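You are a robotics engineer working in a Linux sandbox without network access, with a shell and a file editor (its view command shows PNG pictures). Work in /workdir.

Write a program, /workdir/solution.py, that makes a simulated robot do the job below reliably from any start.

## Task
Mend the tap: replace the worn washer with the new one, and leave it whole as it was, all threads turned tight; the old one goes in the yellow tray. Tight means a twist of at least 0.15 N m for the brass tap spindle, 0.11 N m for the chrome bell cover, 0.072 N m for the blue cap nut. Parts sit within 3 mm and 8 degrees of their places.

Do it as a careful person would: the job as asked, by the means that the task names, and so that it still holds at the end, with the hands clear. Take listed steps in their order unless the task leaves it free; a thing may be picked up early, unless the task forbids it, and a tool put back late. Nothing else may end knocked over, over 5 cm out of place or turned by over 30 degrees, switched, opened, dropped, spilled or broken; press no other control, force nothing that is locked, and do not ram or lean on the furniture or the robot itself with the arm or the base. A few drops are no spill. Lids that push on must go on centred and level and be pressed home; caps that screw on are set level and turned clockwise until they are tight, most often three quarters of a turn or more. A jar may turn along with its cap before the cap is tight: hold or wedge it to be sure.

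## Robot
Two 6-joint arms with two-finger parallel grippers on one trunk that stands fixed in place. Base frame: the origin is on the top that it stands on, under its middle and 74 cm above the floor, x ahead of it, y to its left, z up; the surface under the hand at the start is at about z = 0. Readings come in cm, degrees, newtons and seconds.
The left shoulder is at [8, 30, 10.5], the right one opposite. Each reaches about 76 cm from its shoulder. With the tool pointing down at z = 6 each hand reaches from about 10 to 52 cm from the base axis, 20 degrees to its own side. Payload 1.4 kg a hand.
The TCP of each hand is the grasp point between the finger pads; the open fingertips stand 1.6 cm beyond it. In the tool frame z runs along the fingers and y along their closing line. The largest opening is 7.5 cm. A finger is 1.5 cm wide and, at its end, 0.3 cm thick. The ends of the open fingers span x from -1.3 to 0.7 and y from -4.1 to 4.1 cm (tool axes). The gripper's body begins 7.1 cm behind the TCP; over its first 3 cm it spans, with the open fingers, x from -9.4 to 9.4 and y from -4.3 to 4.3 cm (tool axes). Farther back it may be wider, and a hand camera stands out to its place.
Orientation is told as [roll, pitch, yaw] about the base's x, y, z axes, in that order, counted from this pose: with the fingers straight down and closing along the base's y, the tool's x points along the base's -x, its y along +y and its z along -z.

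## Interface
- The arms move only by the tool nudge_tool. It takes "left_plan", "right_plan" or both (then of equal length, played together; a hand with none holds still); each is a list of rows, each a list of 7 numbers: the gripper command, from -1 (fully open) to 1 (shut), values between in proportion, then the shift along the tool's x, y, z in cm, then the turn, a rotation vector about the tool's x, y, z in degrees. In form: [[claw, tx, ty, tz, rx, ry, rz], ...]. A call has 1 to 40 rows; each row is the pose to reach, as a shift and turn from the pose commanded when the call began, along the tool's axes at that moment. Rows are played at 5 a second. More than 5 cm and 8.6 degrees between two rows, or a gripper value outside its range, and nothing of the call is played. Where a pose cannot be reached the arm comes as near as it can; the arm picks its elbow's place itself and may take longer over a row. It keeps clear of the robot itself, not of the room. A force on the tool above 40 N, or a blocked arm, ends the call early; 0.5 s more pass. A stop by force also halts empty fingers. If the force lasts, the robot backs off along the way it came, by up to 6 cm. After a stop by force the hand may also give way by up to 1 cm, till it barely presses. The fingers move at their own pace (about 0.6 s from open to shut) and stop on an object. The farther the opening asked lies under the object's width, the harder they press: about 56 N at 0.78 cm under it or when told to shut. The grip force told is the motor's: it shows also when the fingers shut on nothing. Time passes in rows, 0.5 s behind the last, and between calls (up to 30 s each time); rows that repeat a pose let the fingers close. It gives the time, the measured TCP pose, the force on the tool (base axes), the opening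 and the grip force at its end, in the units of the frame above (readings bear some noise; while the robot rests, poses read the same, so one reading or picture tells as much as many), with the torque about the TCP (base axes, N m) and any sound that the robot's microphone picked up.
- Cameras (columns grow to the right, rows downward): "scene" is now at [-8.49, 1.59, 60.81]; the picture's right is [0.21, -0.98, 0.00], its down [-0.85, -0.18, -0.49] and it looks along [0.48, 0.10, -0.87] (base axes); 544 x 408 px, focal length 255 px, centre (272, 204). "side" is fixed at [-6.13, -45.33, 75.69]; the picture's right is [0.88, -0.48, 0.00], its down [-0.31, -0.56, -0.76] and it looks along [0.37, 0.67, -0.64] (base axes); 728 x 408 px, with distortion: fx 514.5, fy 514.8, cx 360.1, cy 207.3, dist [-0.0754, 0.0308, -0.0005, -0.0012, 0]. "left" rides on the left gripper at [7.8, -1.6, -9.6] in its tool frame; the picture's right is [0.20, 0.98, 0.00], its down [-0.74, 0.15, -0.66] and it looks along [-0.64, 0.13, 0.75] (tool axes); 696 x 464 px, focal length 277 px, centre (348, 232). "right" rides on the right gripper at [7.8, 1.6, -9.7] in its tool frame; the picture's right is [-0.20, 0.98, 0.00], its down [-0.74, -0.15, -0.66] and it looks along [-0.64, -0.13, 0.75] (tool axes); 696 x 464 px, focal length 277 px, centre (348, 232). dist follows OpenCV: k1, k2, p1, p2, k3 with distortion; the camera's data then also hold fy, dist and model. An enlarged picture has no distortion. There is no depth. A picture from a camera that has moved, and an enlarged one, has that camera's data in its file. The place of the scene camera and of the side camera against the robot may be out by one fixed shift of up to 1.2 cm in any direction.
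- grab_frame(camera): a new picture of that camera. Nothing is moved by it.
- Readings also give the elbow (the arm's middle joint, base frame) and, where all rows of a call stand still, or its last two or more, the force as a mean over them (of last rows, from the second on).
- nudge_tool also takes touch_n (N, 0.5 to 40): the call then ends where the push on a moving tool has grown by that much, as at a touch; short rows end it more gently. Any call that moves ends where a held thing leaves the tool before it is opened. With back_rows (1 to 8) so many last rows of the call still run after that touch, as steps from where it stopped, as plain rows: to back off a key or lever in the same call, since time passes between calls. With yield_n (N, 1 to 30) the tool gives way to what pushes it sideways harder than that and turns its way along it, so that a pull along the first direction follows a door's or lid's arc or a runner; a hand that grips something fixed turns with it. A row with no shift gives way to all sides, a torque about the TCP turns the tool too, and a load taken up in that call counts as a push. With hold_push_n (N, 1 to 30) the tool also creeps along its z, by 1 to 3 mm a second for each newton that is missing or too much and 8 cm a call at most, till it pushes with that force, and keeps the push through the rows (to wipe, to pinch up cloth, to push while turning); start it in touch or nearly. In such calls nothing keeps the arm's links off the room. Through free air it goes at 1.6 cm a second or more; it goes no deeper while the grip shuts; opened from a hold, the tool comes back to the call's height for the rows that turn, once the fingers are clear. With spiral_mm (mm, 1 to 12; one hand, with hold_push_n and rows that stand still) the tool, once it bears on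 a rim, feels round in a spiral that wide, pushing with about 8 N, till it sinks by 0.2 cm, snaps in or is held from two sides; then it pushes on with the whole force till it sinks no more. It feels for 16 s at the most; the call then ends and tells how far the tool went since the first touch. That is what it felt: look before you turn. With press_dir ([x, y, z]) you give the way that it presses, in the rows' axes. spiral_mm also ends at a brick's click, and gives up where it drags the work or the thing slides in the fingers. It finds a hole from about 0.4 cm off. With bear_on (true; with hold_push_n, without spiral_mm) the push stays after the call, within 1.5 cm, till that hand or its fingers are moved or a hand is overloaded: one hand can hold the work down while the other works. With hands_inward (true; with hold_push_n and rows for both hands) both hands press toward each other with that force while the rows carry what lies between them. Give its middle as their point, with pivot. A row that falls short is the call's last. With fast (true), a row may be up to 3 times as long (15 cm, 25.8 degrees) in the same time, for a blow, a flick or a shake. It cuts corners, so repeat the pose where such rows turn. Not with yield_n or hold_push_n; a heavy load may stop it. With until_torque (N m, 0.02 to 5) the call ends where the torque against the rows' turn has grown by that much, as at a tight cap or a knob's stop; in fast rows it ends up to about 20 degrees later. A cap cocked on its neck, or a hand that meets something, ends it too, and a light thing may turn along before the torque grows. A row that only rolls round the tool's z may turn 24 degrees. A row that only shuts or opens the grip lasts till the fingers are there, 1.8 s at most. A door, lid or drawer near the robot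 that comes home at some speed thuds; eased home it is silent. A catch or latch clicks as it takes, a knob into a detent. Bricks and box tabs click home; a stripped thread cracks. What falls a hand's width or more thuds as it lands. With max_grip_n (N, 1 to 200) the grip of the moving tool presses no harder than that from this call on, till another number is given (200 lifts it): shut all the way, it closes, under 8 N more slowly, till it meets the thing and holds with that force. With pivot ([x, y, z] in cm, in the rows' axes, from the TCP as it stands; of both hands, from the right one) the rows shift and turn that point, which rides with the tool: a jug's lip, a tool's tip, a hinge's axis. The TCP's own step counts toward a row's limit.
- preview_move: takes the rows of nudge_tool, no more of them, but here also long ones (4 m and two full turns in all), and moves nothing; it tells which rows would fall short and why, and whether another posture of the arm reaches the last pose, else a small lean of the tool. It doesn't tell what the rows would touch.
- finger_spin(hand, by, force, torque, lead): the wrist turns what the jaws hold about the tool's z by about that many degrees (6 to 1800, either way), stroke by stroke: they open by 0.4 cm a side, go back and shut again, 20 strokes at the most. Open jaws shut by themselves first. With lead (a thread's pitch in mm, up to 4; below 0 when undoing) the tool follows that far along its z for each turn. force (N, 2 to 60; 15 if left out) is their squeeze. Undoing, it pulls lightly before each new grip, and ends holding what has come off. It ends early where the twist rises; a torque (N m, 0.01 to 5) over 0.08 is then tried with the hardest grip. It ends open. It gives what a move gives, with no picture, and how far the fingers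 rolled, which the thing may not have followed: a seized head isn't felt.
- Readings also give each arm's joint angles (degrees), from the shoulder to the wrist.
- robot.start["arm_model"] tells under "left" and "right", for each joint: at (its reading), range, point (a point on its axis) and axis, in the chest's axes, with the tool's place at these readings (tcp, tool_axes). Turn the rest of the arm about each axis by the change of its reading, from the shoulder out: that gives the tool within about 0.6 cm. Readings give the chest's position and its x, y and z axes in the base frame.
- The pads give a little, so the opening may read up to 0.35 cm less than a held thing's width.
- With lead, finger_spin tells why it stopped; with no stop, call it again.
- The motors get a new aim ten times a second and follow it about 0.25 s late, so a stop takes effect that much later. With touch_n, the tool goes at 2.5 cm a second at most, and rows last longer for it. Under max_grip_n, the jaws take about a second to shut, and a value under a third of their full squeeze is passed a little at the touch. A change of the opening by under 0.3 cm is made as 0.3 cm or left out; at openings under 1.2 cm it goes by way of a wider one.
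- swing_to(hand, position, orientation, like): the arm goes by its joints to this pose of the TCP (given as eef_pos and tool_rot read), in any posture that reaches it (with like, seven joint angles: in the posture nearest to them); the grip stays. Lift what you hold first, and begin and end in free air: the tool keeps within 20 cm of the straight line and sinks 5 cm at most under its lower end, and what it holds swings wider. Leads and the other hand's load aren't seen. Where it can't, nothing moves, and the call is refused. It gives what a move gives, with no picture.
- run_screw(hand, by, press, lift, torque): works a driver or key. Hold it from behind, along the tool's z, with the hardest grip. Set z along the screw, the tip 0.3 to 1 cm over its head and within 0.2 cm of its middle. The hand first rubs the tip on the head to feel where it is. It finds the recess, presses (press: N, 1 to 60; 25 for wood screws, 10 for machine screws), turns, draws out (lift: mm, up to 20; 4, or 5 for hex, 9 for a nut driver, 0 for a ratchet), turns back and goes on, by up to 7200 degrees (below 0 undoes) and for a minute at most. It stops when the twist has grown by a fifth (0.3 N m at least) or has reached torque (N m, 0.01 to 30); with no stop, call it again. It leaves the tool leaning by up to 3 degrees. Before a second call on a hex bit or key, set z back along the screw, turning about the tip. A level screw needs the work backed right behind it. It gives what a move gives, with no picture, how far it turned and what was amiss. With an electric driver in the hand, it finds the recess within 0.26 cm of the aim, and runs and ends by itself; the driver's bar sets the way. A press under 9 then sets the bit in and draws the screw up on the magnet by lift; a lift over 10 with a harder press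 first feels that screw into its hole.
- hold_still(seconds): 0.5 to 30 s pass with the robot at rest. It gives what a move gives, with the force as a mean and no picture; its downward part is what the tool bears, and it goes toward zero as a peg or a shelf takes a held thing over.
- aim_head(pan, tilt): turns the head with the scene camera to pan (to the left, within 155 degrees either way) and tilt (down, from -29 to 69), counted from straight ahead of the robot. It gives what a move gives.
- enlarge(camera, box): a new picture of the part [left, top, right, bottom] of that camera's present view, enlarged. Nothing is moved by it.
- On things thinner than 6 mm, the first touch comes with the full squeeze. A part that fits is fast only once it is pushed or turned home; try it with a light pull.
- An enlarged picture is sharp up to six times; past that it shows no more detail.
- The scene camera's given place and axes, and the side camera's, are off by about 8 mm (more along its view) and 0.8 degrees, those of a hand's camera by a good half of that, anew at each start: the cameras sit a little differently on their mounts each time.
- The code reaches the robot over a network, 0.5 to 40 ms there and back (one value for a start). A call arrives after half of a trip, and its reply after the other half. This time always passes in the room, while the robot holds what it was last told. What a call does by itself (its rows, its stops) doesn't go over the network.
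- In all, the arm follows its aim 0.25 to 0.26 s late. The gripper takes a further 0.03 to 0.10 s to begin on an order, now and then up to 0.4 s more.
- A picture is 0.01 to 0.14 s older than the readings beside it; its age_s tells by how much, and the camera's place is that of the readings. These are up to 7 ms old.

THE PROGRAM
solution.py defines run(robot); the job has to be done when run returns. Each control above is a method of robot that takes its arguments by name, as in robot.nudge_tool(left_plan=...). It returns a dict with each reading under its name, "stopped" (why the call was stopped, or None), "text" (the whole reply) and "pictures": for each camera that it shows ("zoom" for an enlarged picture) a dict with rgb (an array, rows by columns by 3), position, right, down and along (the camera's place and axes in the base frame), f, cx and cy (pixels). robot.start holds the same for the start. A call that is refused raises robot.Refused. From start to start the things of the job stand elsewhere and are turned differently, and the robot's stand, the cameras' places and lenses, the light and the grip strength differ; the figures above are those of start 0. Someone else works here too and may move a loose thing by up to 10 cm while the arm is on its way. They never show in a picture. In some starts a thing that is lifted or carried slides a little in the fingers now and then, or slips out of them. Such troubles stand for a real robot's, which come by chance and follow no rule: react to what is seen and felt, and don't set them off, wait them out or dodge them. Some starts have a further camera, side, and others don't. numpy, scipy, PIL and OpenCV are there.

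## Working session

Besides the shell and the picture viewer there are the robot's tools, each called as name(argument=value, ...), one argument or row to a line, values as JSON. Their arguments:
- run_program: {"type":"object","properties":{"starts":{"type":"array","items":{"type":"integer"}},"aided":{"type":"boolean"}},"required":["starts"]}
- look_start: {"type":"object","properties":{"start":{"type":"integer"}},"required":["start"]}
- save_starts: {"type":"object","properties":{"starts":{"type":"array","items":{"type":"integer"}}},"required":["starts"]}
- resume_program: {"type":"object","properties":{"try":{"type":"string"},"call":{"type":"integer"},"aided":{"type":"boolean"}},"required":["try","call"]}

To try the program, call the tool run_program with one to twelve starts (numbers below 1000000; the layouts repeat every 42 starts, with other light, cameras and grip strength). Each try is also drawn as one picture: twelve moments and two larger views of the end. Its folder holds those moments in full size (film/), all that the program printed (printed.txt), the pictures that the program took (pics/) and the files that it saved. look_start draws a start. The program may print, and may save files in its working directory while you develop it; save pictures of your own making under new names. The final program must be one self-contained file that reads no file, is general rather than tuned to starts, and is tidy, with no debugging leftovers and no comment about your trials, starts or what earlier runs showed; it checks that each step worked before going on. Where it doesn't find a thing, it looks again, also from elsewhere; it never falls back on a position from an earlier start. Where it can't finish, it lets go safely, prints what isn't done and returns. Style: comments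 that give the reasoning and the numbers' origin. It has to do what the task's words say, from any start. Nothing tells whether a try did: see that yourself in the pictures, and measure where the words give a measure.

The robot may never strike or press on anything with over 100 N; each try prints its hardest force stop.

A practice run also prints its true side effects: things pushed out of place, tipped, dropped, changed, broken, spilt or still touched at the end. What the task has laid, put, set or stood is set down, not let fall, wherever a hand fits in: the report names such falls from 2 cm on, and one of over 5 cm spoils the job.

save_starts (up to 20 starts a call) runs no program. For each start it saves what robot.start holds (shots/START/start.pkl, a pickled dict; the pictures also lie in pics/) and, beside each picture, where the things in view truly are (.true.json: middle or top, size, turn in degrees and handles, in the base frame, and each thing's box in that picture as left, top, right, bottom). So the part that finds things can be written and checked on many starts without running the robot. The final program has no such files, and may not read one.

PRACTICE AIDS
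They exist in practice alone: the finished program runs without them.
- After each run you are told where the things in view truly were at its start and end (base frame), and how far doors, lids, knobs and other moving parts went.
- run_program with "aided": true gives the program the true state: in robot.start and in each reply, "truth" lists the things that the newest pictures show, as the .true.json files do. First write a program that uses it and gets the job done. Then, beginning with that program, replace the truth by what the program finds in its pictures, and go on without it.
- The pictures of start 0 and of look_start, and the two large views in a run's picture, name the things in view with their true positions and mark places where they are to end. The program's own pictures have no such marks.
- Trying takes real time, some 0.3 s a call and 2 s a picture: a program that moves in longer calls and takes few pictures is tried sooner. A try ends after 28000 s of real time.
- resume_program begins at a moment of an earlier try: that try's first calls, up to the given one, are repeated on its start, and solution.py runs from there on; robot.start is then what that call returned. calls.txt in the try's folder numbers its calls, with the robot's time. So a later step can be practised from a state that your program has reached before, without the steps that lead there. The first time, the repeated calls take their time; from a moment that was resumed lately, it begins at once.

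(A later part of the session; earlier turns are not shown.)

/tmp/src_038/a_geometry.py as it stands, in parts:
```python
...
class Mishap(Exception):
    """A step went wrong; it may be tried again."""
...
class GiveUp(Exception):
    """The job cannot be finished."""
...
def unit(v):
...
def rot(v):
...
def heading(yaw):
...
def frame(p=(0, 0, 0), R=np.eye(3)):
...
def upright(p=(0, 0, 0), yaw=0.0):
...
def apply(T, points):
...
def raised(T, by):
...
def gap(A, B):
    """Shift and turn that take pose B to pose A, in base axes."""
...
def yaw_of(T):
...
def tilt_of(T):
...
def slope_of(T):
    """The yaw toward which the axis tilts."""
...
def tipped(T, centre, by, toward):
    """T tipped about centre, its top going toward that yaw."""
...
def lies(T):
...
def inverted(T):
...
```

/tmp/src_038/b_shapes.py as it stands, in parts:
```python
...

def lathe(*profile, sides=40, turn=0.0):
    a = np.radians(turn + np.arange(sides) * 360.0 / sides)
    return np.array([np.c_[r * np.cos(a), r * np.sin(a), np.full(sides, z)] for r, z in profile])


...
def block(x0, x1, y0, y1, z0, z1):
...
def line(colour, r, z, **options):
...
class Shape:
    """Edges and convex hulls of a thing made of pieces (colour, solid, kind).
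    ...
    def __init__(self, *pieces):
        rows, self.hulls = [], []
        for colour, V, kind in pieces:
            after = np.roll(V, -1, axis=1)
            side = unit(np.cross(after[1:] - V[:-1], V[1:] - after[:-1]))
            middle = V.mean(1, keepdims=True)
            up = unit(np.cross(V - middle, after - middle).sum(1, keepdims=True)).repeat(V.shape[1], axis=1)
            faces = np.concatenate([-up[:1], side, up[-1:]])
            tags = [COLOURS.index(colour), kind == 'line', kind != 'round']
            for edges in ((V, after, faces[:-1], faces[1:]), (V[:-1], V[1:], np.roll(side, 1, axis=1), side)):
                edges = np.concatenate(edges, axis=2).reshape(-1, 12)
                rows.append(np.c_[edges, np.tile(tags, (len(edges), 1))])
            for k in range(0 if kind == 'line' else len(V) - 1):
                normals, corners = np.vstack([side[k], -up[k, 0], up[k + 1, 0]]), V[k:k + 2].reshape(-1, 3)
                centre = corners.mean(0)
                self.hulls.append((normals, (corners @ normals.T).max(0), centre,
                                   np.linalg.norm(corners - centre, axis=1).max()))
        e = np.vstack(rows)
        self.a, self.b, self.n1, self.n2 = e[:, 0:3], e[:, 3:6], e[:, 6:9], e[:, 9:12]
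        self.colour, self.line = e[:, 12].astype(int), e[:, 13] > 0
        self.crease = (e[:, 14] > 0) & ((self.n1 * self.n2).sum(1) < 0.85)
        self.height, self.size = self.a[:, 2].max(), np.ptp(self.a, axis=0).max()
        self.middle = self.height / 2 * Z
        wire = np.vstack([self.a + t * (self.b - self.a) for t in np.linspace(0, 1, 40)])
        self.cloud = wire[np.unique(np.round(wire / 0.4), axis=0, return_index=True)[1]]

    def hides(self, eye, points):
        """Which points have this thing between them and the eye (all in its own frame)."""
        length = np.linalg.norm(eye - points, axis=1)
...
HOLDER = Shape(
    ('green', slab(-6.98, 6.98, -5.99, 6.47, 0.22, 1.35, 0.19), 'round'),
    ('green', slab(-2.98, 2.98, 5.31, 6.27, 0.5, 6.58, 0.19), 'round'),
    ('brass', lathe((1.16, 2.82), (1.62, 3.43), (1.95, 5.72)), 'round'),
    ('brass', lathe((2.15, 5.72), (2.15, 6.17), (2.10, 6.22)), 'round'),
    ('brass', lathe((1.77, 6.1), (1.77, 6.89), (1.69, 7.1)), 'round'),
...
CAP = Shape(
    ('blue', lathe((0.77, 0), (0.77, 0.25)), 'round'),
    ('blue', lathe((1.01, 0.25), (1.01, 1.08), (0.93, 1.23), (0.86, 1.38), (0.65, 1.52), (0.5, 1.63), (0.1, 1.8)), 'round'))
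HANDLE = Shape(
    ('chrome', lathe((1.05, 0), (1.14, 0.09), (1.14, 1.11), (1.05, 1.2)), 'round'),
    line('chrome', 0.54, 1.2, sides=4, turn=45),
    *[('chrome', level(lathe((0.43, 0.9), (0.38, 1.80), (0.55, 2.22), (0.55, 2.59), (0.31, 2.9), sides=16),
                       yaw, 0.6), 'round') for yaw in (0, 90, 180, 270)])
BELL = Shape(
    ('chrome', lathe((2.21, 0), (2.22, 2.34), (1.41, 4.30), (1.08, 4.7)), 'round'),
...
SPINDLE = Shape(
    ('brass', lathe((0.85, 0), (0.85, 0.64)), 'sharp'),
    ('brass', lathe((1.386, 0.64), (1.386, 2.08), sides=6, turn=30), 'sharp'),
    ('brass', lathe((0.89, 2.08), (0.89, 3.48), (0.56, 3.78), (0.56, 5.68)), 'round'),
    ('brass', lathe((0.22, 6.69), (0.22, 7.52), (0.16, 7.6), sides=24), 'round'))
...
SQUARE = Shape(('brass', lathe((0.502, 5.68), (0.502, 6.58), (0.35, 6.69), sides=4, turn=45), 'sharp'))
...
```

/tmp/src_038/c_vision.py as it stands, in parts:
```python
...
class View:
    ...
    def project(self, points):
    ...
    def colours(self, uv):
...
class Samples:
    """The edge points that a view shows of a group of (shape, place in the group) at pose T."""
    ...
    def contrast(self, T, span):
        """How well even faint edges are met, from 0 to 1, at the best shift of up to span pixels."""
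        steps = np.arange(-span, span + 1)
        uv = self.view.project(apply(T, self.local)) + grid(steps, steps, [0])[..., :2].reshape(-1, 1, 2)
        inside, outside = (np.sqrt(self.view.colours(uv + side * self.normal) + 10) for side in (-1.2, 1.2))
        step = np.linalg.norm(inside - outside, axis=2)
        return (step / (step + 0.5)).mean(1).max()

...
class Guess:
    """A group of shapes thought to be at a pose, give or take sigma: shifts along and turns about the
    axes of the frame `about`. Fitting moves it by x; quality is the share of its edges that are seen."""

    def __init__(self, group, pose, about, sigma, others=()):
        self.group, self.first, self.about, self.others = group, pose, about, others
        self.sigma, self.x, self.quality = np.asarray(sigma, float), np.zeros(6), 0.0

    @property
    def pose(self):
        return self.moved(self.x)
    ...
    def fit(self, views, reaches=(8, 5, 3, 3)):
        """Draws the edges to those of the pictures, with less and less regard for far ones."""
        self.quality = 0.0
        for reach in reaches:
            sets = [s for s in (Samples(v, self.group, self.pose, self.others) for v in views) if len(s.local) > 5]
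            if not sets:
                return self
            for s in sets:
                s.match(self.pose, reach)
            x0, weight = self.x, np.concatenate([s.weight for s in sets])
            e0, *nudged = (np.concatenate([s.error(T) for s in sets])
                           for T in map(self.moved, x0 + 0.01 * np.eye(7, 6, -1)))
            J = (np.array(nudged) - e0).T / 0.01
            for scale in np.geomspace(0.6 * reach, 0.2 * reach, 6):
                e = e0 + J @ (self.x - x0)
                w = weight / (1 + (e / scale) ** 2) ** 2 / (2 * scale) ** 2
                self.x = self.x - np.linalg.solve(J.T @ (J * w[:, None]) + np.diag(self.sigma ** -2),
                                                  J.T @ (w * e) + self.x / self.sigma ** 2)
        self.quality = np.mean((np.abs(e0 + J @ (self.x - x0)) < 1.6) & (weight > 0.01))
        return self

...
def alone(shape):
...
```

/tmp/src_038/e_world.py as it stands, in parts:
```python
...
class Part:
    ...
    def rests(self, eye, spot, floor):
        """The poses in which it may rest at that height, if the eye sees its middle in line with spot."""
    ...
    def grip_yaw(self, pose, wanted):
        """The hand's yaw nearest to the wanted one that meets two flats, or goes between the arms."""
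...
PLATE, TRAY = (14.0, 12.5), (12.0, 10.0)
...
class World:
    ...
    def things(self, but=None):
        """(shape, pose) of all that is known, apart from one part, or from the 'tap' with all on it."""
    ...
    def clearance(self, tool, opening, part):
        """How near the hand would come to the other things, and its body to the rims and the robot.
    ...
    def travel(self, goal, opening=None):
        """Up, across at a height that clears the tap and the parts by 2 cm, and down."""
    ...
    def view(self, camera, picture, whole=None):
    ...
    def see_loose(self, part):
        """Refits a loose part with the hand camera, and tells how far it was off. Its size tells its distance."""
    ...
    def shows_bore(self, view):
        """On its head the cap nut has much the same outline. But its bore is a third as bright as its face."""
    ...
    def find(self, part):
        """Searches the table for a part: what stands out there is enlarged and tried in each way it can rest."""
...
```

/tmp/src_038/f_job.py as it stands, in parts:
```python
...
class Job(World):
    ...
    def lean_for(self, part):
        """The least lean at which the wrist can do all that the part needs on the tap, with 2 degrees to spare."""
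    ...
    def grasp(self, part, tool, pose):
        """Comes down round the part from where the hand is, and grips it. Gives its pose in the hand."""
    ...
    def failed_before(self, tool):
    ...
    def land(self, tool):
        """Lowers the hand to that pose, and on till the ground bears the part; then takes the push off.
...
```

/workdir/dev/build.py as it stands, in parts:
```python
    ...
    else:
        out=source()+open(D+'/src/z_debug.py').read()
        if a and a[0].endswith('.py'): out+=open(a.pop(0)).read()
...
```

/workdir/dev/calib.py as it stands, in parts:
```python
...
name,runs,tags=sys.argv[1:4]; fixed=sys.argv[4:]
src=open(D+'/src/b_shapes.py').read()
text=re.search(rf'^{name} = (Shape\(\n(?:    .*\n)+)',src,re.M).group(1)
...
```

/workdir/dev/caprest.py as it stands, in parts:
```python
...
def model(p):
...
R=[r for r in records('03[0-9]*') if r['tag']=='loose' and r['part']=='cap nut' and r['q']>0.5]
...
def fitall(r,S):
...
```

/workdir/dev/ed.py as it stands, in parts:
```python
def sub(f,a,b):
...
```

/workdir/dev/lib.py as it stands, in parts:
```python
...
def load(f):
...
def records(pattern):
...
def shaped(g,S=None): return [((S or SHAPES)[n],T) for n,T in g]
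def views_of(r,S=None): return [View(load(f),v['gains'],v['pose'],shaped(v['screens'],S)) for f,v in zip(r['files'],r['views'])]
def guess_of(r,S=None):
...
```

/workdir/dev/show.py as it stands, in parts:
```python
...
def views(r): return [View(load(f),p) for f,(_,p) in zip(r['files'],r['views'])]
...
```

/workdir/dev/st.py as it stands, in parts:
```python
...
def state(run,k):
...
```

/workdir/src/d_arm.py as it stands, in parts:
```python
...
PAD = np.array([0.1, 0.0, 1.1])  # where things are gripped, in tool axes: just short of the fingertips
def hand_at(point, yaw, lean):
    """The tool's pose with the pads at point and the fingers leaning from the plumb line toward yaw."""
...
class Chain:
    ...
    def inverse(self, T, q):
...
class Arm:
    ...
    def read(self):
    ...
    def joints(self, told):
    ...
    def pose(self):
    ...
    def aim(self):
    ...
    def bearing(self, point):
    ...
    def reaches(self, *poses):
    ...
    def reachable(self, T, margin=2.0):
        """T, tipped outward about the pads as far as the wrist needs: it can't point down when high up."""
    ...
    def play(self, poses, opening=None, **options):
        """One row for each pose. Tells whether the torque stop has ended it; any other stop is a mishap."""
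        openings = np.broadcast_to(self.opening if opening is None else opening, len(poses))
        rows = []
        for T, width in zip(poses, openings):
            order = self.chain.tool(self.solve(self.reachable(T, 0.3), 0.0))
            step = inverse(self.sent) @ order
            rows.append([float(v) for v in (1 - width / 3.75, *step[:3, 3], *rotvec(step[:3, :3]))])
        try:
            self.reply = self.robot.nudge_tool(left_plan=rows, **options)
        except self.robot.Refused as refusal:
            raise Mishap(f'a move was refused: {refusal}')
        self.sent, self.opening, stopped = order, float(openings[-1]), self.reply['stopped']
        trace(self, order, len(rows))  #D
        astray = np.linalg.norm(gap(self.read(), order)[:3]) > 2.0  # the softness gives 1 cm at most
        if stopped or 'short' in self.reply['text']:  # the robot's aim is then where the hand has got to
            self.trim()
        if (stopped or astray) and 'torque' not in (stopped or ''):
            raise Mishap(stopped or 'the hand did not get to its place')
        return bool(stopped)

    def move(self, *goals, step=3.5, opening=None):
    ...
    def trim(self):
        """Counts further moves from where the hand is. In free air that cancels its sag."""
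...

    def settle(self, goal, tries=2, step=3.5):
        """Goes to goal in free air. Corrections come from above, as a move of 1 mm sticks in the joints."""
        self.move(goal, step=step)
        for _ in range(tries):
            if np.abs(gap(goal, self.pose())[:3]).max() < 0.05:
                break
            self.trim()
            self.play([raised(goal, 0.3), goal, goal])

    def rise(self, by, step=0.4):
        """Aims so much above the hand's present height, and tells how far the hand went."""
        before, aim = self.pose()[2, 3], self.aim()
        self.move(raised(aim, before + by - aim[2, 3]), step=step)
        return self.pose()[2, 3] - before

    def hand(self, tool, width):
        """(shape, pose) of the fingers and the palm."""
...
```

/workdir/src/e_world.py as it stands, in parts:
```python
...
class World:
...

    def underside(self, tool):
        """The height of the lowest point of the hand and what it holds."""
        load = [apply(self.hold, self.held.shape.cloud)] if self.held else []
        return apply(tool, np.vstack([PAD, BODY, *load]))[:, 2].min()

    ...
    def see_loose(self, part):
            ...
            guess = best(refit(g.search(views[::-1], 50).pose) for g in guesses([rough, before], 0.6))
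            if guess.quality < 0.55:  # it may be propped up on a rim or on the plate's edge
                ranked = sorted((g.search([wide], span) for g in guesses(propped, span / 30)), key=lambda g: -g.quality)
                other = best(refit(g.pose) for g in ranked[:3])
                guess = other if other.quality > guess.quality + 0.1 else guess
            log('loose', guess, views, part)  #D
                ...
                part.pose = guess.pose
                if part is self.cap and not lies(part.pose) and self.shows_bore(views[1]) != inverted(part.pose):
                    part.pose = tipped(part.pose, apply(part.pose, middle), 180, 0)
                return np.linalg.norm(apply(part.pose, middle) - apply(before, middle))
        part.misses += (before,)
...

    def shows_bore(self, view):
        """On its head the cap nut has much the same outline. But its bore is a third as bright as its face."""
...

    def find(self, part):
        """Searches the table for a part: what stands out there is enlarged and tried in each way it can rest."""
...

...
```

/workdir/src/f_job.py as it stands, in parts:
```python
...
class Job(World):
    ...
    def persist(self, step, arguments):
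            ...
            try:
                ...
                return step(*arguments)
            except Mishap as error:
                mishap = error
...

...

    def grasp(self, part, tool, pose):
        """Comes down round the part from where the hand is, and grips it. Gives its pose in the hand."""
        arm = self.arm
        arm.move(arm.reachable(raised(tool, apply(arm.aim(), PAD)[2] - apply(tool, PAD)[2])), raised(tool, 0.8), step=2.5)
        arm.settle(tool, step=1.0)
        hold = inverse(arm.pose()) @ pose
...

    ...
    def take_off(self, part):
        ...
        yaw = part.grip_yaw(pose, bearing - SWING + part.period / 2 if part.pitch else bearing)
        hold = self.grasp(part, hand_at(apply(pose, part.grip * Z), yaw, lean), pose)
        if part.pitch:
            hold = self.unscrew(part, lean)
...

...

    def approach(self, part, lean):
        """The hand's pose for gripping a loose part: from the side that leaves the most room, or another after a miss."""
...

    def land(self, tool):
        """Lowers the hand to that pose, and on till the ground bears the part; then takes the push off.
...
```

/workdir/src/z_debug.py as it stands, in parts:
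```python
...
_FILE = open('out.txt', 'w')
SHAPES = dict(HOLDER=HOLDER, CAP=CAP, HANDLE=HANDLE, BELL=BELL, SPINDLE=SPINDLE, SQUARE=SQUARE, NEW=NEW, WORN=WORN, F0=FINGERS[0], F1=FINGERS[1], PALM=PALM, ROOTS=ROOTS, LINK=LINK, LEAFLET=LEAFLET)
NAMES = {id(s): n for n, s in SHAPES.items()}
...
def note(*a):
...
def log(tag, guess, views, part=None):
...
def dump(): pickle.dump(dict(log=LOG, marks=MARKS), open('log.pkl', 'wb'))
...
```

```bash
cd /workdir/dev; cat > caprest2.py <<'E'
from caprest import *
P1={'rm': 1.005, 'amp': 0.045, 'z0': 0.31, 'z1': 1.14, 'rc': 0.72, 'rd': 0.99, 'top': 1.72, 'rb': 0.39, 'e': 1.0}
def one(k):
    G=fitall(R[k],model(P1)); v=views_of(R[k])[-1]; rows=[]
    for g in G:
        s=Samples(v,g.group,g.pose,g.others); n=len(s.local)
        T=g.pose; eye=unit(v.pose[:3,3]-T[:3,3]); facing=-T[:3,2]@eye
        hole=v.colours(v.project(apply(T,lathe((0.05,0.15),(0.1,0.15),(0.15,0.15)))))[...,2]; face=v.colours(v.project(apply(T,lathe((0.5,0),(0.6,0)))))[...,2]
        rows.append((g.quality,n,facing,np.percentile(hole,25)/np.median(face),tilt_of(T),slope_of(T)))
    return np.array(rows)
if __name__=='__main__':
    with Pool(2) as p: o=p.map(one,range(len(R)))
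    pickle.dump(o,open('/tmp/caprest2.pkl','wb'))
E
python3 caprest2.py; cat > /tmp/e.py <<'E'
import sys; sys.path.insert(0,'/workdir/dev')
from caprest import *
o=pickle.load(open('/tmp/caprest2.pkl','rb'))
for r,x in zip(R,o):
    q,n,fac,ratio=x[:,:4].T
    s1=n*(q-0.3)/n[0]
    s2=q+np.where(fac>0.15,np.where(ratio<0.6,0.2,-0.2),0)
    f=lambda s: np.array([s[:2].max(),s[2:4].max(),s[4:].max()])
    if f(s1)[0]<f(s1)[1:].max()+0.12 or f(s2)[0]<f(s2)[1:].max()+0.12: print(r['run'],round(r['t']),f(q),f(s1),f(s2),ratio[s2.argmax()].round(2),round(x[s2.argmax(),5]))
E
python3 /tmp/e.py
```

```text
030_start2 162 [0.5  0.4  0.66] [0.2  0.18 0.57] [0.5  0.2  0.86] 0.44 -14
034_start2 169 [0.65 0.7  0.39] [0.34 0.56 0.09] [0.65 0.9  0.39] 0.21 -24
034_start2 198 [0.71 0.68 0.36] [0.41 0.56 0.05] [0.71 0.88 0.36] 0.11 -154
034_start2 804 [0.77 0.72 0.53] [0.47 0.73 0.23] [0.77 0.92 0.53] 0.13 -54
034_start2 808 [0.71 0.67 0.47] [0.41 0.62 0.17] [0.71 0.87 0.47] 0.14 -123
034_start2 833 [0.67 0.7  0.44] [0.37 0.68 0.14] [0.67 0.9  0.44] 0.32 -168
034_start2 979 [0.34 0.31 0.75] [0.04 0.01 0.46] [0.34 0.11 0.75] 0.89 106
034_start2 983 [0.28 0.26 0.73] [-0.02 -0.07  0.39] [0.28 0.06 0.73] 0.97 103
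034_start2 987 [0.38 0.21 0.75] [ 0.08 -0.14  0.43] [0.38 0.01 0.75] 1.03 105
038_start73 164 [0.24 0.34 0.46] [-0.06  0.07  0.16] [0.24 0.14 0.46] 1.35 144
038_start73 982 [0.71 0.71 0.55] [0.37 0.64 0.24] [0.71 0.91 0.55] 0.13 153
038_start73 986 [0.75 0.74 0.52] [0.42 0.69 0.21] [0.75 0.94 0.52] 0.11 116
038_start73 1036 [0.72 0.74 0.47] [0.42 0.75 0.16] [0.72 0.94 0.47] 0.15 -132
038_start73 1090 [0.76 0.7  0.33] [0.46 0.65 0.05] [0.76 0.9  0.32] 0.27 -158
038_start73 1094 [0.74 0.77 0.46] [0.44 0.75 0.15] [0.74 0.97 0.46] 0.17 -166
038_start73 1152 [0.75 0.85 0.4 ] [0.48 0.8  0.13] [0.75 1.05 0.4 ] 0.23 157
038_start73 1159 [0.74 0.69 0.4 ] [0.44 0.57 0.11] [0.74 0.89 0.4 ] 0.26 154
038_start78 1001 [0.51 0.41 0.67] [0.21 0.18 0.56] [0.51 0.21 0.85] 0.31 -40
038_start78 1233 [0.46 0.39 0.68] [0.16 0.15 0.6 ] [0.46 0.19 0.88] 0.39 0
038_start78 1237 [0.52 0.41 0.7 ] [0.21 0.19 0.61] [0.52 0.21 0.9 ] 0.39 -1
038_start78 1484 [0.74 0.66 0.42] [0.44 0.6  0.13] [0.74 0.86 0.42] 0.31 -156
038_start78 1489 [0.55 0.74 0.41] [0.25 0.63 0.11] [0.55 0.94 0.41] 0.28 121
```

```bash
cd /workdir; awk '$1>140 && $1<200' runs/038_start73/out.txt | cut -c1-200; cat dev/sum.py
```

```text
 147.5 pull 0.67
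 147.5 off cap nut 13.8
 151.0 site cap nut [33.66  6.69  0.  ] 0 0
 152.5 DROPPED cap nut 3 13 [37.08 13.17 16.33]
 152.5 MARK 2 mishap injected drop
 157.2 tap  q 0.64 [ 0.01  0.06  0.01 -0.21 -0.1   0.04]
 157.2 on tap cap nut q 0.0 [0. 0. 0. 0. 0. 0.]
 157.2 suspects cap nut scene [(array([25.88,  2.17]), 24.4)]
 157.2 find cap nut q 0.83 [ 0.15 -0.01  0.01  0.   -0.68  2.63]
 157.2    TRUE cap nut ([24.7, 1.8, 1.0], 149, -32.0)
 157.2    CHECK cap nut err [ 0.06 -0.21 -0.03] true [  5.51 -21.35   1.  ] tilt 89.33 149 at [24.7, 1.8, 1.0] yaw -87.9 93.0
 163.8 loose cap nut q 0.77 [ 0.05 -0.01  0.07  0.    0.56  1.65]
 171.8 closed cap nut 2.04
 173.2 site cap nut [22.48 -6.08  0.  ] 0 0
 181.8 landed [ 0.08  0.08 -0.31 -0.21 -0.29  0.54] [ 0.01 -0.07  0.99 -0.49 -0.13 -0.02]
 186.9 closed cap nut 2.0
 198.1 site cap nut [19.28  8.32  0.  ] 60 2
"""sum.py RUNGLOB : short account of runs"""
import sys,glob,re
for run in sorted(glob.glob('/workdir/runs/'+sys.argv[1])):
    try: L=open(run+'/out.txt').read().splitlines()
    except OSError: continue
    print('==',run.split('/')[-1],L[-1])
    for l in L:
        if re.search(r'mishap|GAVE|CRASH|SOUND|SHORT|DONE'+('|'+sys.argv[2] if len(sys.argv)>2 else ''),l) or ('STOP' in l and 'torque' not in l): print('  ',l[:190])
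```

```bash
cd /workdir/dev; cat > /tmp/e.py <<'E'
import sys; sys.path.insert(0,'/workdir/dev')
from lib import *
for tag in ('loose','held'):
  R=[r for r in records('036*')+records('037*') if r['tag']==tag and r['part']=='spindle' and r['q']>0.45]
  out=[]
  for r in R:
    T=guess_of(r).pose
    if lies(T): continue
    row=[]
    for v in views_of(r)[-1:]:
        sc=[]
        for turn in (0,60,120):
            W=T@upright(yaw=turn); s=Samples(v,alone(SQUARE),W,[(SPINDLE,T)],2)
            sc.append(s.contrast(W,5) if len(s.local)>5 else 0)
        out.append(sc)
  out=np.array(out); ok=out[:,0]>0; m=(out[:,0]-out[:,1:].max(1))[ok]
  print(tag,len(out),ok.sum(),np.sort(m), out[ok].mean(0))
E
python3 /tmp/e.py
```

```text
loose 33 33 [0.21 0.22 0.22 0.22 0.23 0.23 0.23 0.23 0.23 0.23 0.23 0.23 0.24 0.24 0.24 0.24 0.25 0.25 0.25 0.25 0.25 0.26 0.28 0.29 0.29 0.29 0.3  0.3  0.31 0.31 0.31 0.32 0.33] [0.76 0.5  0.5 ]
held 78 32 [0.16 0.16 0.17 0.18 0.18 0.19 0.19 0.19 0.19 0.19 0.2  0.2  0.2  0.2  0.2  0.2  0.21 0.22 0.22 0.23 0.23 0.23 0.23 0.24 0.24 0.27 0.27 0.27 0.27 0.29 0.29 0.3 ] [0.79 0.56 0.55]
```

```bash
cd /workdir; cp -r src /tmp/src_039; cat > /tmp/ed1.py <<'E'
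import sys; sys.path.insert(0,'/workdir/dev')
from ed import *
# shapes
sub('b_shapes.py','''def lathe(*profile, sides=40, turn=0.0):
    a = np.radians(turn + np.arange(sides) * 360.0 / sides)
    return np.array([np.c_[r * np.cos(a), r * np.sin(a), np.full(sides, z)] for r, z in profile])
''','''def lathe(*profile, sides=40, turn=0.0, lobes=0.0):
    """Solid from (radius, z) pairs, with ten lobes of that height round it."""
    a = np.radians(turn + np.arange(sides) * 360.0 / sides)
    bulge = lobes * np.cos(10 * a)
    return np.array([np.c_[(r + bulge) * np.cos(a), (r + bulge) * np.sin(a), np.full(sides, z)] for r, z in profile])
''')
sub('b_shapes.py','''(0.5, 1.63), (0.1, 1.8)), 'round'))
''','''(0.5, 1.63), (0.1, 1.8)), 'round'))
# The cap nut's outline is much the same from all sides: it takes its rims and its bore to tell how it rests.
CAP_RIMS = Shape(
    ('blue', lathe((0.72, 0), (0.72, 0.31)), 'sharp'), line('blue', 0.39, 0),
    ('blue', lathe((1.005, 0.31), (1.005, 1.14), sides=60, lobes=0.045), 'sharp'),
    ('blue', lathe((0.99, 1.14), (0.96, 1.29), (0.86, 1.43), (0.7, 1.55), (0.5, 1.64), (0.26, 1.7), (0.05, 1.72)), 'round'))
''')
sub('b_shapes.py','''        self.cloud = wire[np.unique(np.round(wire / 0.4), axis=0, return_index=True)[1]]
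''','''        self.cloud = wire[np.unique(np.round(wire / 0.4), axis=0, return_index=True)[1]]
        radii = np.hypot(*self.a[:, :2].T)
        self.belly = self.a[radii > 0.97 * radii.max(), 2].mean() * Z  # where it is thickest
''')
# vision
sub('c_vision.py','''        steps = np.arange(-span, span + 1)
        uv = self.view.project(apply(T, self.local)) +''','''        if len(self.local) < 6:
            return 0.0
        steps = np.arange(-span, span + 1)
        uv = self.view.project(apply(T, self.local)) +''')
sub('c_vision.py','''Fitting moves it by x; quality is the share of its edges that are seen."""''','''Fitting moves it by x; quality is the share of its `count` edge points that are seen."""''')
sub('c_vision.py','''        self.sigma, self.x, self.quality = np.asarray(sigma, float), np.zeros(6), 0.0
''','''        self.sigma, self.x, self.quality, self.count = np.asarray(sigma, float), np.zeros(6), 0.0, 0
''')
sub('c_vision.py','''        self.quality = np.mean((np.abs(e0 + J @ (self.x - x0)) < 1.6) & (weight > 0.01))
''','''        self.quality, self.count = np.mean((np.abs(e0 + J @ (self.x - x0)) < 1.6) & (weight > 0.01)), len(weight)
''')
# arm
sub('d_arm.py','''        rows = []
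        for T, width''','''        rows, lag = [], np.linalg.norm(gap(self.read(), self.sent)[:3])
        for T, width''')
sub('d_arm.py','''        try:
            self.reply = self.robot.nudge_tool(left_plan=rows, **options)
        except self.robot.Refused as refusal:
            raise Mishap(f'a move was refused: {refusal}')
''','''        self.reply = self.robot.nudge_tool(left_plan=rows, **options)
''')
sub('d_arm.py','''> 2.0  # the softness gives 1 cm at most''','''> max(2.0, lag + 0.5)  # the softness gives 1 cm at most''')
block('d_arm.py','    def settle(','    def rise(','''    def settle(self, goal, step=3.5):
        """Goes to goal in free air. Corrections come from above, as a move of 1 mm sticks in the joints."""
        self.move(goal, step=step)
        for most in (1.0, 0.4):  # a hand that stays higher than that rests on something
            miss = gap(self.pose(), goal)[:3]
            if np.abs(miss).max() < 0.05 or miss[2] > most:
                break
            self.trim()
            self.play([raised(goal, 0.3), goal, goal])

''')
# world
sub('e_world.py','''    def underside(''','''    def over_plate(self, tool, opening):
        """Whether the tap's plate would keep a finger from getting down to that pose."""
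        points = np.vstack([apply(inverse(self.tap) @ T, shape.cloud) for shape, T in self.arm.hand(tool, opening)[:2]])
        return np.all(np.abs(points) < [PLATE[0] / 2 + 0.2, PLATE[1] / 2 + 0.4, 1.3], axis=1).any()

    def underside(''')
sub('e_world.py','''                if part is self.cap and not lies(part.pose) and self.shows_bore(views[1]) != inverted(part.pose):
                    part.pose = tipped(part.pose, apply(part.pose, middle), 180, 0)
''','''                if part is self.cap:
                    part.pose = self.cap_rest(views[1], others)
                elif part is self.spindle and not lies(part.pose):  # the square's place on the hexagon
                    part.pose = max((part.pose @ upright(yaw=turn) for turn in (0, 60, -60)),
                                    key=lambda T: Samples(views[1], alone(SQUARE), T, self.things(), 2).contrast(T, 5))
''')
block('e_world.py','    def shows_bore(','    def find(self','''    def cap_rest(self, view, others):
        """The pose in which the cap nut explains the most edges; 0.3 of any model's edges are met by chance."""
        middle, guesses = apply(self.cap.pose, CAP.middle), []
        for tilt, step, play in ((0, 360, 0.7), (90, 24, 4), (145, 45, 10), (180, 360, 8)):
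            for yaw in range(0, 360, step):
                for spin in (0, 18):
                    T = upright(middle, yaw) @ frame(R=rot([0, tilt, 0])) @ upright(-CAP.middle, spin)
                    sigma = [0.3, 0.3, 0.3, 10 if tilt else play, play, 10]
                    guesses.append(Guess(alone(CAP_RIMS), T, upright(middle, yaw), sigma, others).fit([view], (12, 8, 5, 3, 3)))
        guess = max(guesses, key=lambda g: g.count * (g.quality - 0.3))
        log('rest', guess, [view], self.cap)  #D
        note('tilt', tilt_of(guess.pose), slope_of(guess.pose))  #D
        return guess.pose

''')
# job
sub('f_job.py','''            except Mishap as error:''','''            except (Mishap, self.robot.Refused) as error:''')
sub('f_job.py','''    def grasp(self, part, tool, pose):
        """Comes down round the part from where the hand is, and grips it. Gives its pose in the hand."""
        arm = self.arm
        arm.move(arm.reachable(raised(tool, apply(arm.aim(), PAD)[2] - apply(tool, PAD)[2])), raised(tool, 0.8), step=2.5)
''','''    def grasp(self, part, tool, opening, pose):
        """Comes down round the part from where the hand is, and grips it. Gives its pose in the hand."""
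        arm, self.goal = self.arm, tool
        above = arm.reachable(raised(tool, apply(arm.aim(), PAD)[2] - apply(tool, PAD)[2]))
        arm.move(above, raised(tool, 0.8), step=2.5, opening=opening)
''')
sub('f_job.py','''yaw, lean), pose)
        if part.pitch:''','''yaw, lean), part.opening, pose)
        if part.pitch:''')
block('f_job.py','    def approach(','    def land(','''    def ways(self, part):
        """(pad's place, yaw, lean, sweep) for gripping a loose part, the best first.

        Close to a wall there is no room for a finger. It then comes down on the wall, with the hand off to
        the other side by sweep, and sweeps the part's thickest place toward the hand's middle as it shuts.
        """
        pose, slope = part.pose, slope_of(part.pose)
        centre = apply(pose, (part.waist if lies(pose) and part.waist else part.grip) * Z)
        if not lies(pose):  # from a far lean, one that is on its head can be laid over
            leans = (34, -34, 15) if inverted(pose) else (self.lean_for(part), -15, 38, -38)
            return [(centre, part.grip_yaw(pose, self.arm.bearing(centre) + turn), lean, 0)
                    for lean in leans for turn in (0, 30, -30, 60, -60, 90, -90)]
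        belly, sweep = apply(pose, part.shape.belly), min(1.2, (7.5 - part.opening) / 2)
        # The fingers turn it into line if they come a little askew.
        return ([(centre, slope + end + turn, lean, 0)
                 for turn in (0, 18, -18) for lean in (10, -10, 25, -25, 38, -38) for end in (0, 180)]
                + [(belly + sweep * heading(slope + side), slope + end, lean, sweep)
                   for side in (90, -90) for lean in (10, -10, 25, -25) for end in (0, 180)])

    def approach(self, part):
        """The hand's pose and opening for gripping a loose part: the way with the most room, or another after a miss."""
        choices = []
        for point, yaw, lean, sweep in self.ways(part):
            tool, opening = hand_at(point, yaw, lean), part.opening + 2 * sweep
            if self.arm.reaches(tool, raised(tool, 3)):
                width = part.width if sweep else opening
                room = min(1.5, *(self.clearance(raised(tool, up), opening if up else width, part) for up in (0, 2, 4)))
                misses = sum(np.linalg.norm((apply(T, PAD) - point)[:2]) < 0.7 for T in self.failed)
                doubts = 2 * self.over_plate(tool, width) + self.failed_before(tool) + 0.4 * misses + 0.5 * bool(sweep)
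                choices += [(room - doubts, tool, opening)] * bool(room > 0)
        if not choices:
            raise GiveUp(f'the {part.name} is out of reach')
        note('approach', max(choices, key=lambda choice: choice[0])[::2], len(choices))  #D
        return max(choices, key=lambda choice: choice[0])[1:]

    def pick_up(self, part):
        """Looks from just above the part, again if it was far off, and takes it."""
        tool, opening = self.approach(part)
        for _ in range(3):
            above = apply(part.pose, part.shape.cloud)[:, 2].max() + 2.5 - apply(tool, PAD)[2]
            self.travel(frame(above * Z - heading(yaw_of(tool))) @ tool, opening)
            off, before = self.see_loose(part), tool
            tool, opening = self.approach(part)
            if off < 1.2 and np.linalg.norm(gap(tool, before)[3:]) < 20:
                break
        self.hold = self.grasp(part, tool, opening, part.pose)
        self.held, part.pose, part.misses = part, None, ()
        self.arm.rise(3, 1.5)

''')
sub('z_debug.py','SHAPES = dict(HOLDER=HOLDER, ','SHAPES = dict(CAP_RIMS=CAP_RIMS, HOLDER=HOLDER, ')
E
python3 /tmp/ed1.py; sed -i 's/^SHAPES = dict(HOLDER=HOLDER, /SHAPES = dict(CAP_RIMS=CAP_RIMS, HOLDER=HOLDER, /' dev/lib.py; grep -n "tries" src/*.py | head; cat > /tmp/e.py <<'E'
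import sys; sys.path.insert(0,'/workdir/dev')
from st import *
from multiprocessing import Pool
cv2.setNumThreads(1)
job=state('036_start54',3)
R=[r for r in records('03[0-9]*') if r['tag']=='loose' and r['part']=='cap nut' and r['q']>0.5]
def one(k):
    r=R[k]; job.cap.pose=guess_of(r).pose; t=time.time(); T=job.cap_rest(views_of(r)[-1],shaped(r['others']))
    return tilt_of(T),slope_of(T),apply(T,CAP.middle)-apply(job.cap.pose,CAP.middle),time.time()-t
with Pool(2) as p: o=p.map(one,range(len(R)))
for r,x in zip(R,o):
    if x[0]>3: print(r['run'],round(r['t']),round(x[0]),round(x[1]),x[2])
d=np.array([x[2] for x in o if x[0]<3]); print(len(d),d.mean(0),d.std(0),np.mean([x[3] for x in o]))
E
python3 /tmp/e.py
```

```text
src/c_vision.py:250:        home, tries = spot(np.zeros(6)), []
src/c_vision.py:256:            tries.append((self.fit(views[:1], (16, 12, 8, 5, 3)).quality, self.x))
src/c_vision.py:257:        self.x = max(tries, key=lambda t: t[0])[1]
src/e_world.py:183:        """Looks for the green plate, and tries the tap on it all four ways round."""
src/f_job.py:468:        """Lowers the held part past a ledge with some 4 N. Where it catches, scrubs, then tries a little aside."""
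030_start2 162 89 -13 [ 0.08 -0.01 -0.15]
034_start2 169 180 -47 [ 0.    0.02 -0.17]
034_start2 198 177 141 [-0.02  0.01 -0.46]
034_start2 804 179 -56 [ 0.1  -0.2  -0.04]
034_start2 808 179 -132 [ 0.05 -0.19 -0.09]
034_start2 833 179 -170 [-0.2  -0.02 -0.11]
034_start2 979 90 106 [ 0.04 -0.08 -0.05]
034_start2 983 91 103 [ 0.02 -0.04  0.02]
034_start2 987 90 103 [ 0.03 -0.09 -0.12]
038_start73 164 152 133 [-0.15  0.1   0.29]
038_start73 982 179 153 [-0.1   0.14 -0.17]
038_start73 986 179 114 [-0.   -0.    0.05]
038_start73 1036 179 -147 [-0.08 -0.11 -0.16]
038_start73 1090 178 -169 [-0.16 -0.04 -0.12]
038_start73 1094 179 -166 [-0.01  0.    0.06]
038_start73 1152 179 0 [ 0.02 -0.02 -0.29]
038_start73 1159 180 148 [-0.03 -0.05  0.01]
038_start78 1001 91 -40 [-0.05  0.13  0.09]
038_start78 1233 91 0 [-0.09  0.07  0.04]
038_start78 1237 91 -1 [-0.07  0.05  0.03]
038_start78 1484 179 -179 [-0.12 -0.16 -0.07]
038_start78 1489 179 115 [-0.13 -0.02  0.11]
68 [ 0.01  0.01 -0.04] [0.05 0.04 0.07] 2.1194611099031238
```

```bash
cd /workdir; python3 dev/build.py 038_start72 8; python3 dev/sum.py '038_start78' 'MARK|TRUE' | cut -c1-150
```

```text
mishap 481.2 resume at [['302', '481.2', 's', 'nudge_tool']]
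1814 lines
== 038_start78 1684.1 cpu 180.01
      0.0 MARK 0 look the things over 
     22.4    TRUE new washer ([31.9, 42.8, 2.2], 0, -90.0)
     22.4 MARK 1 take off the cap nut 
    157.3 SOUND thud 160.6
    160.6 MARK 2 mishap injected drop
    163.8    TRUE cap nut ([46.2, 6.9, 0.9], 0, -53.0)
    211.0 MARK 3 take off the handle 
    239.7 MARK 4 take off the bell cover 
    324.3 SOUND thud 327.6
    327.6 MARK 5 mishap injected drop
    330.9    TRUE bell cover ([27.6, 13.3, 2.4], 0, -54.0)
    361.9 MARK 6 take off the spindle 
    472.3 MARK 7 put the worn washer in the yellow tray 
    486.3 SOUND thud 488.4
    488.4 MARK 8 mishap injected drop
    491.1    TRUE worn washer ([36.8, 10.8, 1.7], 0, -94.0)
    545.5 MARK 9 fit the new washer 
    562.0 SOUND thud 564.5
    564.5 MARK 10 mishap injected drop
    569.0    TRUE new washer ([37.1, 28.8, 1.7], 0, -118.0)
    602.6 MARK 11 fit the spindle 
    615.5 SOUND thud 618.3
    618.3 MARK 12 mishap injected drop
    622.6    TRUE spindle ([33.3, 16.0, 3.8], 0, -59.0)
    775.4 MARK 13 fit the bell cover 
    790.7 MARK 14 mishap injected drop
    793.2    TRUE bell cover ([23.2, 20.2, 2.0], 111, 43.0)
    957.4 MARK 15 fit the handle 
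    995.3 MARK 16 fit the cap nut 
   1216.8 MARK 17 mishap the cap nut does not take its thread
   1466.7 MARK 18 mishap the cap nut does not take its thread
   1469.4 STOP stopped in row 22 (left hand): the held thing left the tool; the commanded pose is now the measured one
   1474.8 MARK 19 mishap stopped in row 22 (left hand): the held thing left the tool; the commanded pose is now the measured one
   1478.3    TRUE cap nut ([34.9, 31.7, 0.9], 180, -114.0)
   1680.8 MARK 20 take the hand away 
   1684.1 DONE
```

resume_program(
  try="038_start72",
  call=302,
  aided=true,
)

```text
start 72: the program ran to its end; ended at 636 s after 75 calls; force stops 0; side effects: none; picture: runs/040_start72/film.png
truly, at the start (base frame, cm): tap in its holder middle [39.9, 17.5, 3.6], turned -81.0 degrees; new washer middle [30.6, 36.1, 2.2], turned -89.0 degrees; chrome cross handle middle [40.1, 17.5, 12.7], turned -81.0 degrees; brass tap spindle middle [40.1, 17.5, 10.2], turned -81.0 degrees; chrome bell cover middle [40.1, 17.5, 8.6], turned -81.0 degrees; blue cap nut middle [40.1, 17.5, 14.2], turned -81.0 degrees; canilla scrap top [30.3, -1.2, 0.4], turned -74.0 degrees; grey parts tray middle [37.5, 41.3, 0.9], turned -89.0 degrees; tap leaflet middle [62.8, 17.1, 13.3], turned -92.0 degrees; yellow tray middle [30.3, -1.2, 0.9], turned -74.0 degrees
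truly, at the end (base frame, cm): tap in its holder middle [39.9, 17.5, 3.6], turned -81.0 degrees; new washer middle [40.1, 17.5, 7.3], turned -122.0 degrees; chrome cross handle middle [27.4, 23.8, 0.6], turned -60.0 degrees; brass tap spindle middle [35.0, 14.5, 2.7], turned -70.0 degrees; chrome bell cover middle [41.3, 3.4, 2.4], turned -44.0 degrees; blue cap nut middle [27.4, 10.9, 0.9], turned -44.0 degrees; worn washer middle [29.8, -0.4, 2.1], turned -111.0 degrees; canilla scrap top [30.3, -1.2, 0.4], turned -74.0 degrees; grey parts tray middle [37.5, 41.3, 0.9], turned -89.0 degrees; tap leaflet middle [62.8, 17.1, 13.3], turned -92.0 degrees; yellow tray middle [30.3, -1.2, 0.9], turned -74.0 degrees
Giving up: the spindle is nowhere to be seen. Not done: fit the spindle; fit the bell cover; fit the handle; fit the cap nut; take the hand away.
```

```bash
cd /workdir; cut -c1-210 runs/040_start72/out.txt; cut -c1-150 runs/040_start72/moves.txt | head -40
```

```text
 481.2 MARK 0 fit the spindle 
 485.6 tap  q 0.71 [-0.03  0.04 -0.02 -0.35  0.04  0.02]
 485.6 on tap spindle q 0.16 [-0.01  0.18 -0.06 -4.7   0.61 -1.18]
 485.6 suspects spindle scene [(array([34.49, 14.32]), 13.8), (array([33.49,  3.72]), 10.6), (array([27.29,  2.32]), 7.5), (array([35.69, -4.48]), 6.9), (array([29.29, -6.28]), 5.2)]
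 485.6 find spindle q 0.49 [ 1.35  0.25  0.03  0.09 -0.03 -1.17]
 485.6 find spindle q 0.25 [ 2.09 -0.03  0.03  5.07  0.4  -6.79]
 485.6 find spindle q 0.25 [ 2.24 -1.07 -0.    0.52  0.06 -0.93]
 485.6 find spindle q 0.25 [-0.84 -1.25 -0.01  5.55  0.01 -0.91]
 485.6 find spindle q 0.27 [ 1.   -0.76  0.03  0.02 -0.02 -0.05]
 485.6 suspects spindle left [(array([36.69, 14.12]), 10.8), (array([35.89, -4.88]), 6.7), (array([34.69,  3.52]), 2.9)]
 485.6 find spindle q 0.54 [-0.18  0.01 -0.03 -1.74 -0.33 -4.86]
 485.6 find spindle q 0.22 [ 1.97 -0.21  0.05  9.68 -0.78  4.44]
 485.6 find spindle q 0.23 [-0.35 -0.9   0.02  0.01 -0.05 -0.04]
 514.7 suspects spindle scene [(array([34.69, 14.32]), 14.7), (array([33.49,  3.72]), 10.3), (array([27.29,  2.32]), 7.4), (array([35.69, -4.48]), 6.8), (array([29.29, -6.28]), 5.2)]
 514.7 find spindle q 0.45 [ 1.17  0.24  0.04 -0.05  0.02  0.32]
 514.7 find spindle q 0.29 [ 2.15 -0.06  0.03  7.29  0.55 -7.19]
 514.7 find spindle q 0.22 [1.72 0.43 0.03 3.67 0.17 0.89]
 514.7 find spindle q 0.24 [-0.93 -1.28 -0.01  4.92 -0.18 -0.9 ]
 514.7 find spindle q 0.25 [ 1.03 -0.76  0.03 -0.03 -0.02 -0.01]
 514.7 suspects spindle left [(array([33.69, 14.52]), 15.7), (array([32.69,  4.92]), 13.5), (array([39.89, 12.32]), 3.2)]
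 514.7 find spindle q 0.42 [-1.47 -0.4   0.05  1.36 -0.03  1.1 ]
 514.7 find spindle q 0.19 [-0.26  0.4  -0.02 -0.19 -0.06 -0.82]
 514.7 find spindle q 0.41 [-1.18  1.05 -0.05 -2.92 -0.44 -1.84]
 540.0 suspects spindle scene [(array([33.29,  3.32]), 7.4), (array([35.69, -4.48]), 6.6), (array([28.09,  2.32]), 6.3), (array([29.29, -6.28]), 5.0)]
 540.0 find spindle q 0.22 [ 1.31 -1.34 -0.04 -1.47 -0.1  -3.21]
 540.0 find spindle q 0.24 [-0.87 -1.26 -0.01  4.72  0.09 -0.94]
 540.0 find spindle q 0.22 [-2.05 -1.08  0.05 -1.14  0.16 -4.35]
 540.0 find spindle q 0.29 [ 1.04 -0.77  0.04 -0.05 -0.    0.42]
 540.0 suspects spindle left [(array([35.29, 14.32]), 17.5), (array([33.09,  3.52]), 9.7), (array([28.09,  2.72]), 8.4), (array([35.49, -3.28]), 6.4), (array([28.69, -6.88]), 3.1)]
 540.0 find spindle q 0.38 [ 0.9  -0.29  0.05 -4.64  0.12  3.27]
 540.0 find spindle q 0.19 [ 2.35 -0.79 -0.08 -1.88 -0.14 -3.85]
 540.0 find spindle q 0.2 [ 0.28 -2.01  0.04  0.04 -0.08 -0.79]
 540.0 find spindle q 0.25 [-2.15 -0.28 -0.06 -0.07  0.05  0.54]
 540.0 find spindle q 0.37 [ 2.25 -0.79 -0.1  -8.53 -0.38 -4.74]
 566.6 suspects spindle scene [(array([34.69, 14.32]), 14.5), (array([33.49,  3.72]), 10.4), (array([27.09,  2.32]), 7.4), (array([35.69, -4.48]), 6.8), (array([29.29, -6.28]), 5.2)]
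 566.6 find spindle q 0.48 [ 1.16  0.23  0.02 -0.07 -0.02 -0.63]
 566.6 find spindle q 0.27 [ 2.05  0.8   0.03  9.07 -0.27 13.86]
 566.6 find spindle q 0.21 [1.86 0.3  0.03 0.26 0.09 1.64]
 566.6 find spindle q 0.22 [ 1.6   0.39 -0.02 -1.48  0.12 -3.22]
 566.6 find spindle q 0.26 [ 1.   -0.76  0.03  0.02 -0.02  0.32]
 566.6 suspects spindle left [(array([33.29,  4.12]), 12.3), (array([27.49,  2.92]), 9.5), (array([35.49, 14.52]), 7.8), (array([35.89, -4.88]), 7.7), (array([29.69, -6.68]), 7.2)]
 566.6 find spindle q 0.21 [ 2.25  0.02  0.1  -2.23 -0.43 -7.57]
 566.6 find spindle q 0.18 [ 0.6   0.36  0.02 -0.84  0.26 -4.01]
 566.6 find spindle q 0.38 [ 0.14 -0.44  0.02 11.3   0.25  5.86]
 566.6 find spindle q 0.18 [ 0.9   0.48  0.01  4.04 -0.35  6.51]
 566.6 find spindle q 0.22 [ 1.99 -0.24  0.01 -6.62 -0.25 -8.12]
 597.8 suspects spindle scene [(array([34.69, 14.32]), 14.5), (array([33.49,  3.72]), 10.4), (array([27.29,  2.52]), 7.4), (array([35.69, -4.48]), 6.8), (array([29.29, -6.28]), 5.2)]
 597.8 find spindle q 0.48 [ 1.17  0.24  0.04 -0.04  0.03  0.09]
 597.8 find spindle q 0.29 [ 2.04  0.79  0.03  9.15 -0.16 13.85]
 597.8 find spindle q 0.23 [ 1.57 -1.55 -0.02 -1.54  0.21 -7.45]
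 597.8 find spindle q 0.21 [-0.86 -1.26 -0.01  4.44  0.05 -0.85]
 597.8 find spindle q 0.26 [ 0.98 -0.76  0.03  0.03 -0.01  0.87]
 597.8 suspects spindle left []
 617.5 suspects spindle scene [(array([30.09, -4.88]), 9.7)]
 617.5 find spindle q 0.23 [ 0.3  -2.1   0.03 -0.02  0.01 -1.4 ]
 617.5 suspects spindle left [(array([36.09, 14.12]), 12.3), (array([27.09,  1.92]), 10.0), (array([36.09, -5.48]), 7.1)]
 617.5 find spindle q 0.36 [ 0.18 -0.27 -0.02 -4.09 -0.69  0.35]
 617.5 find spindle q 0.26 [-0.68  2.33  0.12  1.78 -0.08  4.5 ]
 617.5 find spindle q 0.2 [ 1.25  0.29 -0.04  2.11 -0.07  3.54]
 617.5 GAVE UP the spindle is nowhere to be seen
 636.3 cpu 124.85
482.3 n2 pad [36.04 16.31 12.53] yaw -27 gap [-0.02  0.1  -0.17 -0.01 -0.26  0.1 ] F [-1.1, -0.2, -0.5] w 5.36 q [24.7, 10.6, 0.0, 90.1, 70.1, 89.9, -
483.9 n5 pad [36.   16.34 16.75] yaw -27 gap [-0.06  0.13 -0.26 -0.05 -0.35  0.  ] F [-2.3, -0.5, -1.7] w 5.36 q [24.7, 11.9, 0.0, 78.8, 80.0, 89.9, -
485.6 n5 pad [39.43 18.02 16.05] yaw -20 gap [-0.06 -0.14  0.18  0.1   0.21 -0.17] F [-0.1, 1.2, 1.0] w 4.19 q [19.7, 18.2, 0.0, 72.4, 80.6, 90.1, -0.
514.7 n11 pad [27.32 35.97 18.16] yaw -8 gap [ 0.13  0.07  0.15  0.19 -0.11  0.32] F [-2.5, 0.2, -1.5] w 4.19 q [-14.2, -9.0, 0.0, 96.9, 85.7, 86.5, -
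540.0 n15 pad [17.46 11.1  18.23] yaw -38 gap [0.27 0.03 0.23 0.03 0.29 0.2 ] F [-0.7, 1.4, 0.3] w 4.19 q [57.4, -8.8, 0.0, 96.6, 85.9, 93.2, 18.1]  r
566.6 n9 pad [26.01 20.84 18.29] yaw -24 gap [-0.   -0.07  0.3   0.27  0.47  0.58] F [0.1, -0.5, -0.4] w 4.19 q [24.6, -8.6, 0.0, 96.3, 85.8, 90.3, -0
597.8 n15 pad [19.77 46.86 18.27] yaw 6 gap [-0.19 -0.13  0.27  0.39  0.32  0.37] F [0.1, -0.9, -1.7] w 4.19 q [-47.7, -11.5, 0.0, 98.7, 86.3, 84.3, -
617.5 n23 pad [10.01  8.21 18.41] yaw -38 gap [ 0.19 -0.14  0.42  0.15  0.47  0.38] F [0.4, 0.5, -0.3] w 4.19 q [76.8, -10.4, 0.0, 97.5, 86.4, 95.7, 3
630.6 n2 pad [10.02  8.21 18.45] yaw -38 gap [ 0.2  -0.13  0.46  0.08  0.53  0.36] F [-0.6, 1.4, -0.8] w 5.67 q [76.8, -10.4, 0.0, 97.4, 86.4, 95.7, 3
631.9 n4 pad [10.02  8.21 18.45] yaw -38 gap [ 0.2  -0.13  0.46  0.08  0.53  0.36] F [-0.5, 1.4, -0.6] w 5.67 q [76.8, -10.4, 0.0, 97.4, 86.4, 95.7, 3
636.3 n19 pad [30.29 38.79 19.01] yaw 20 gap [-0.14 -0.11  0.    0.15 -0.33  0.24] F [-0.5, -0.4, -0.3] w 7.47 q [-19.9, -1.8, 0.0, 88.5, 84.9, 90.2, 
```

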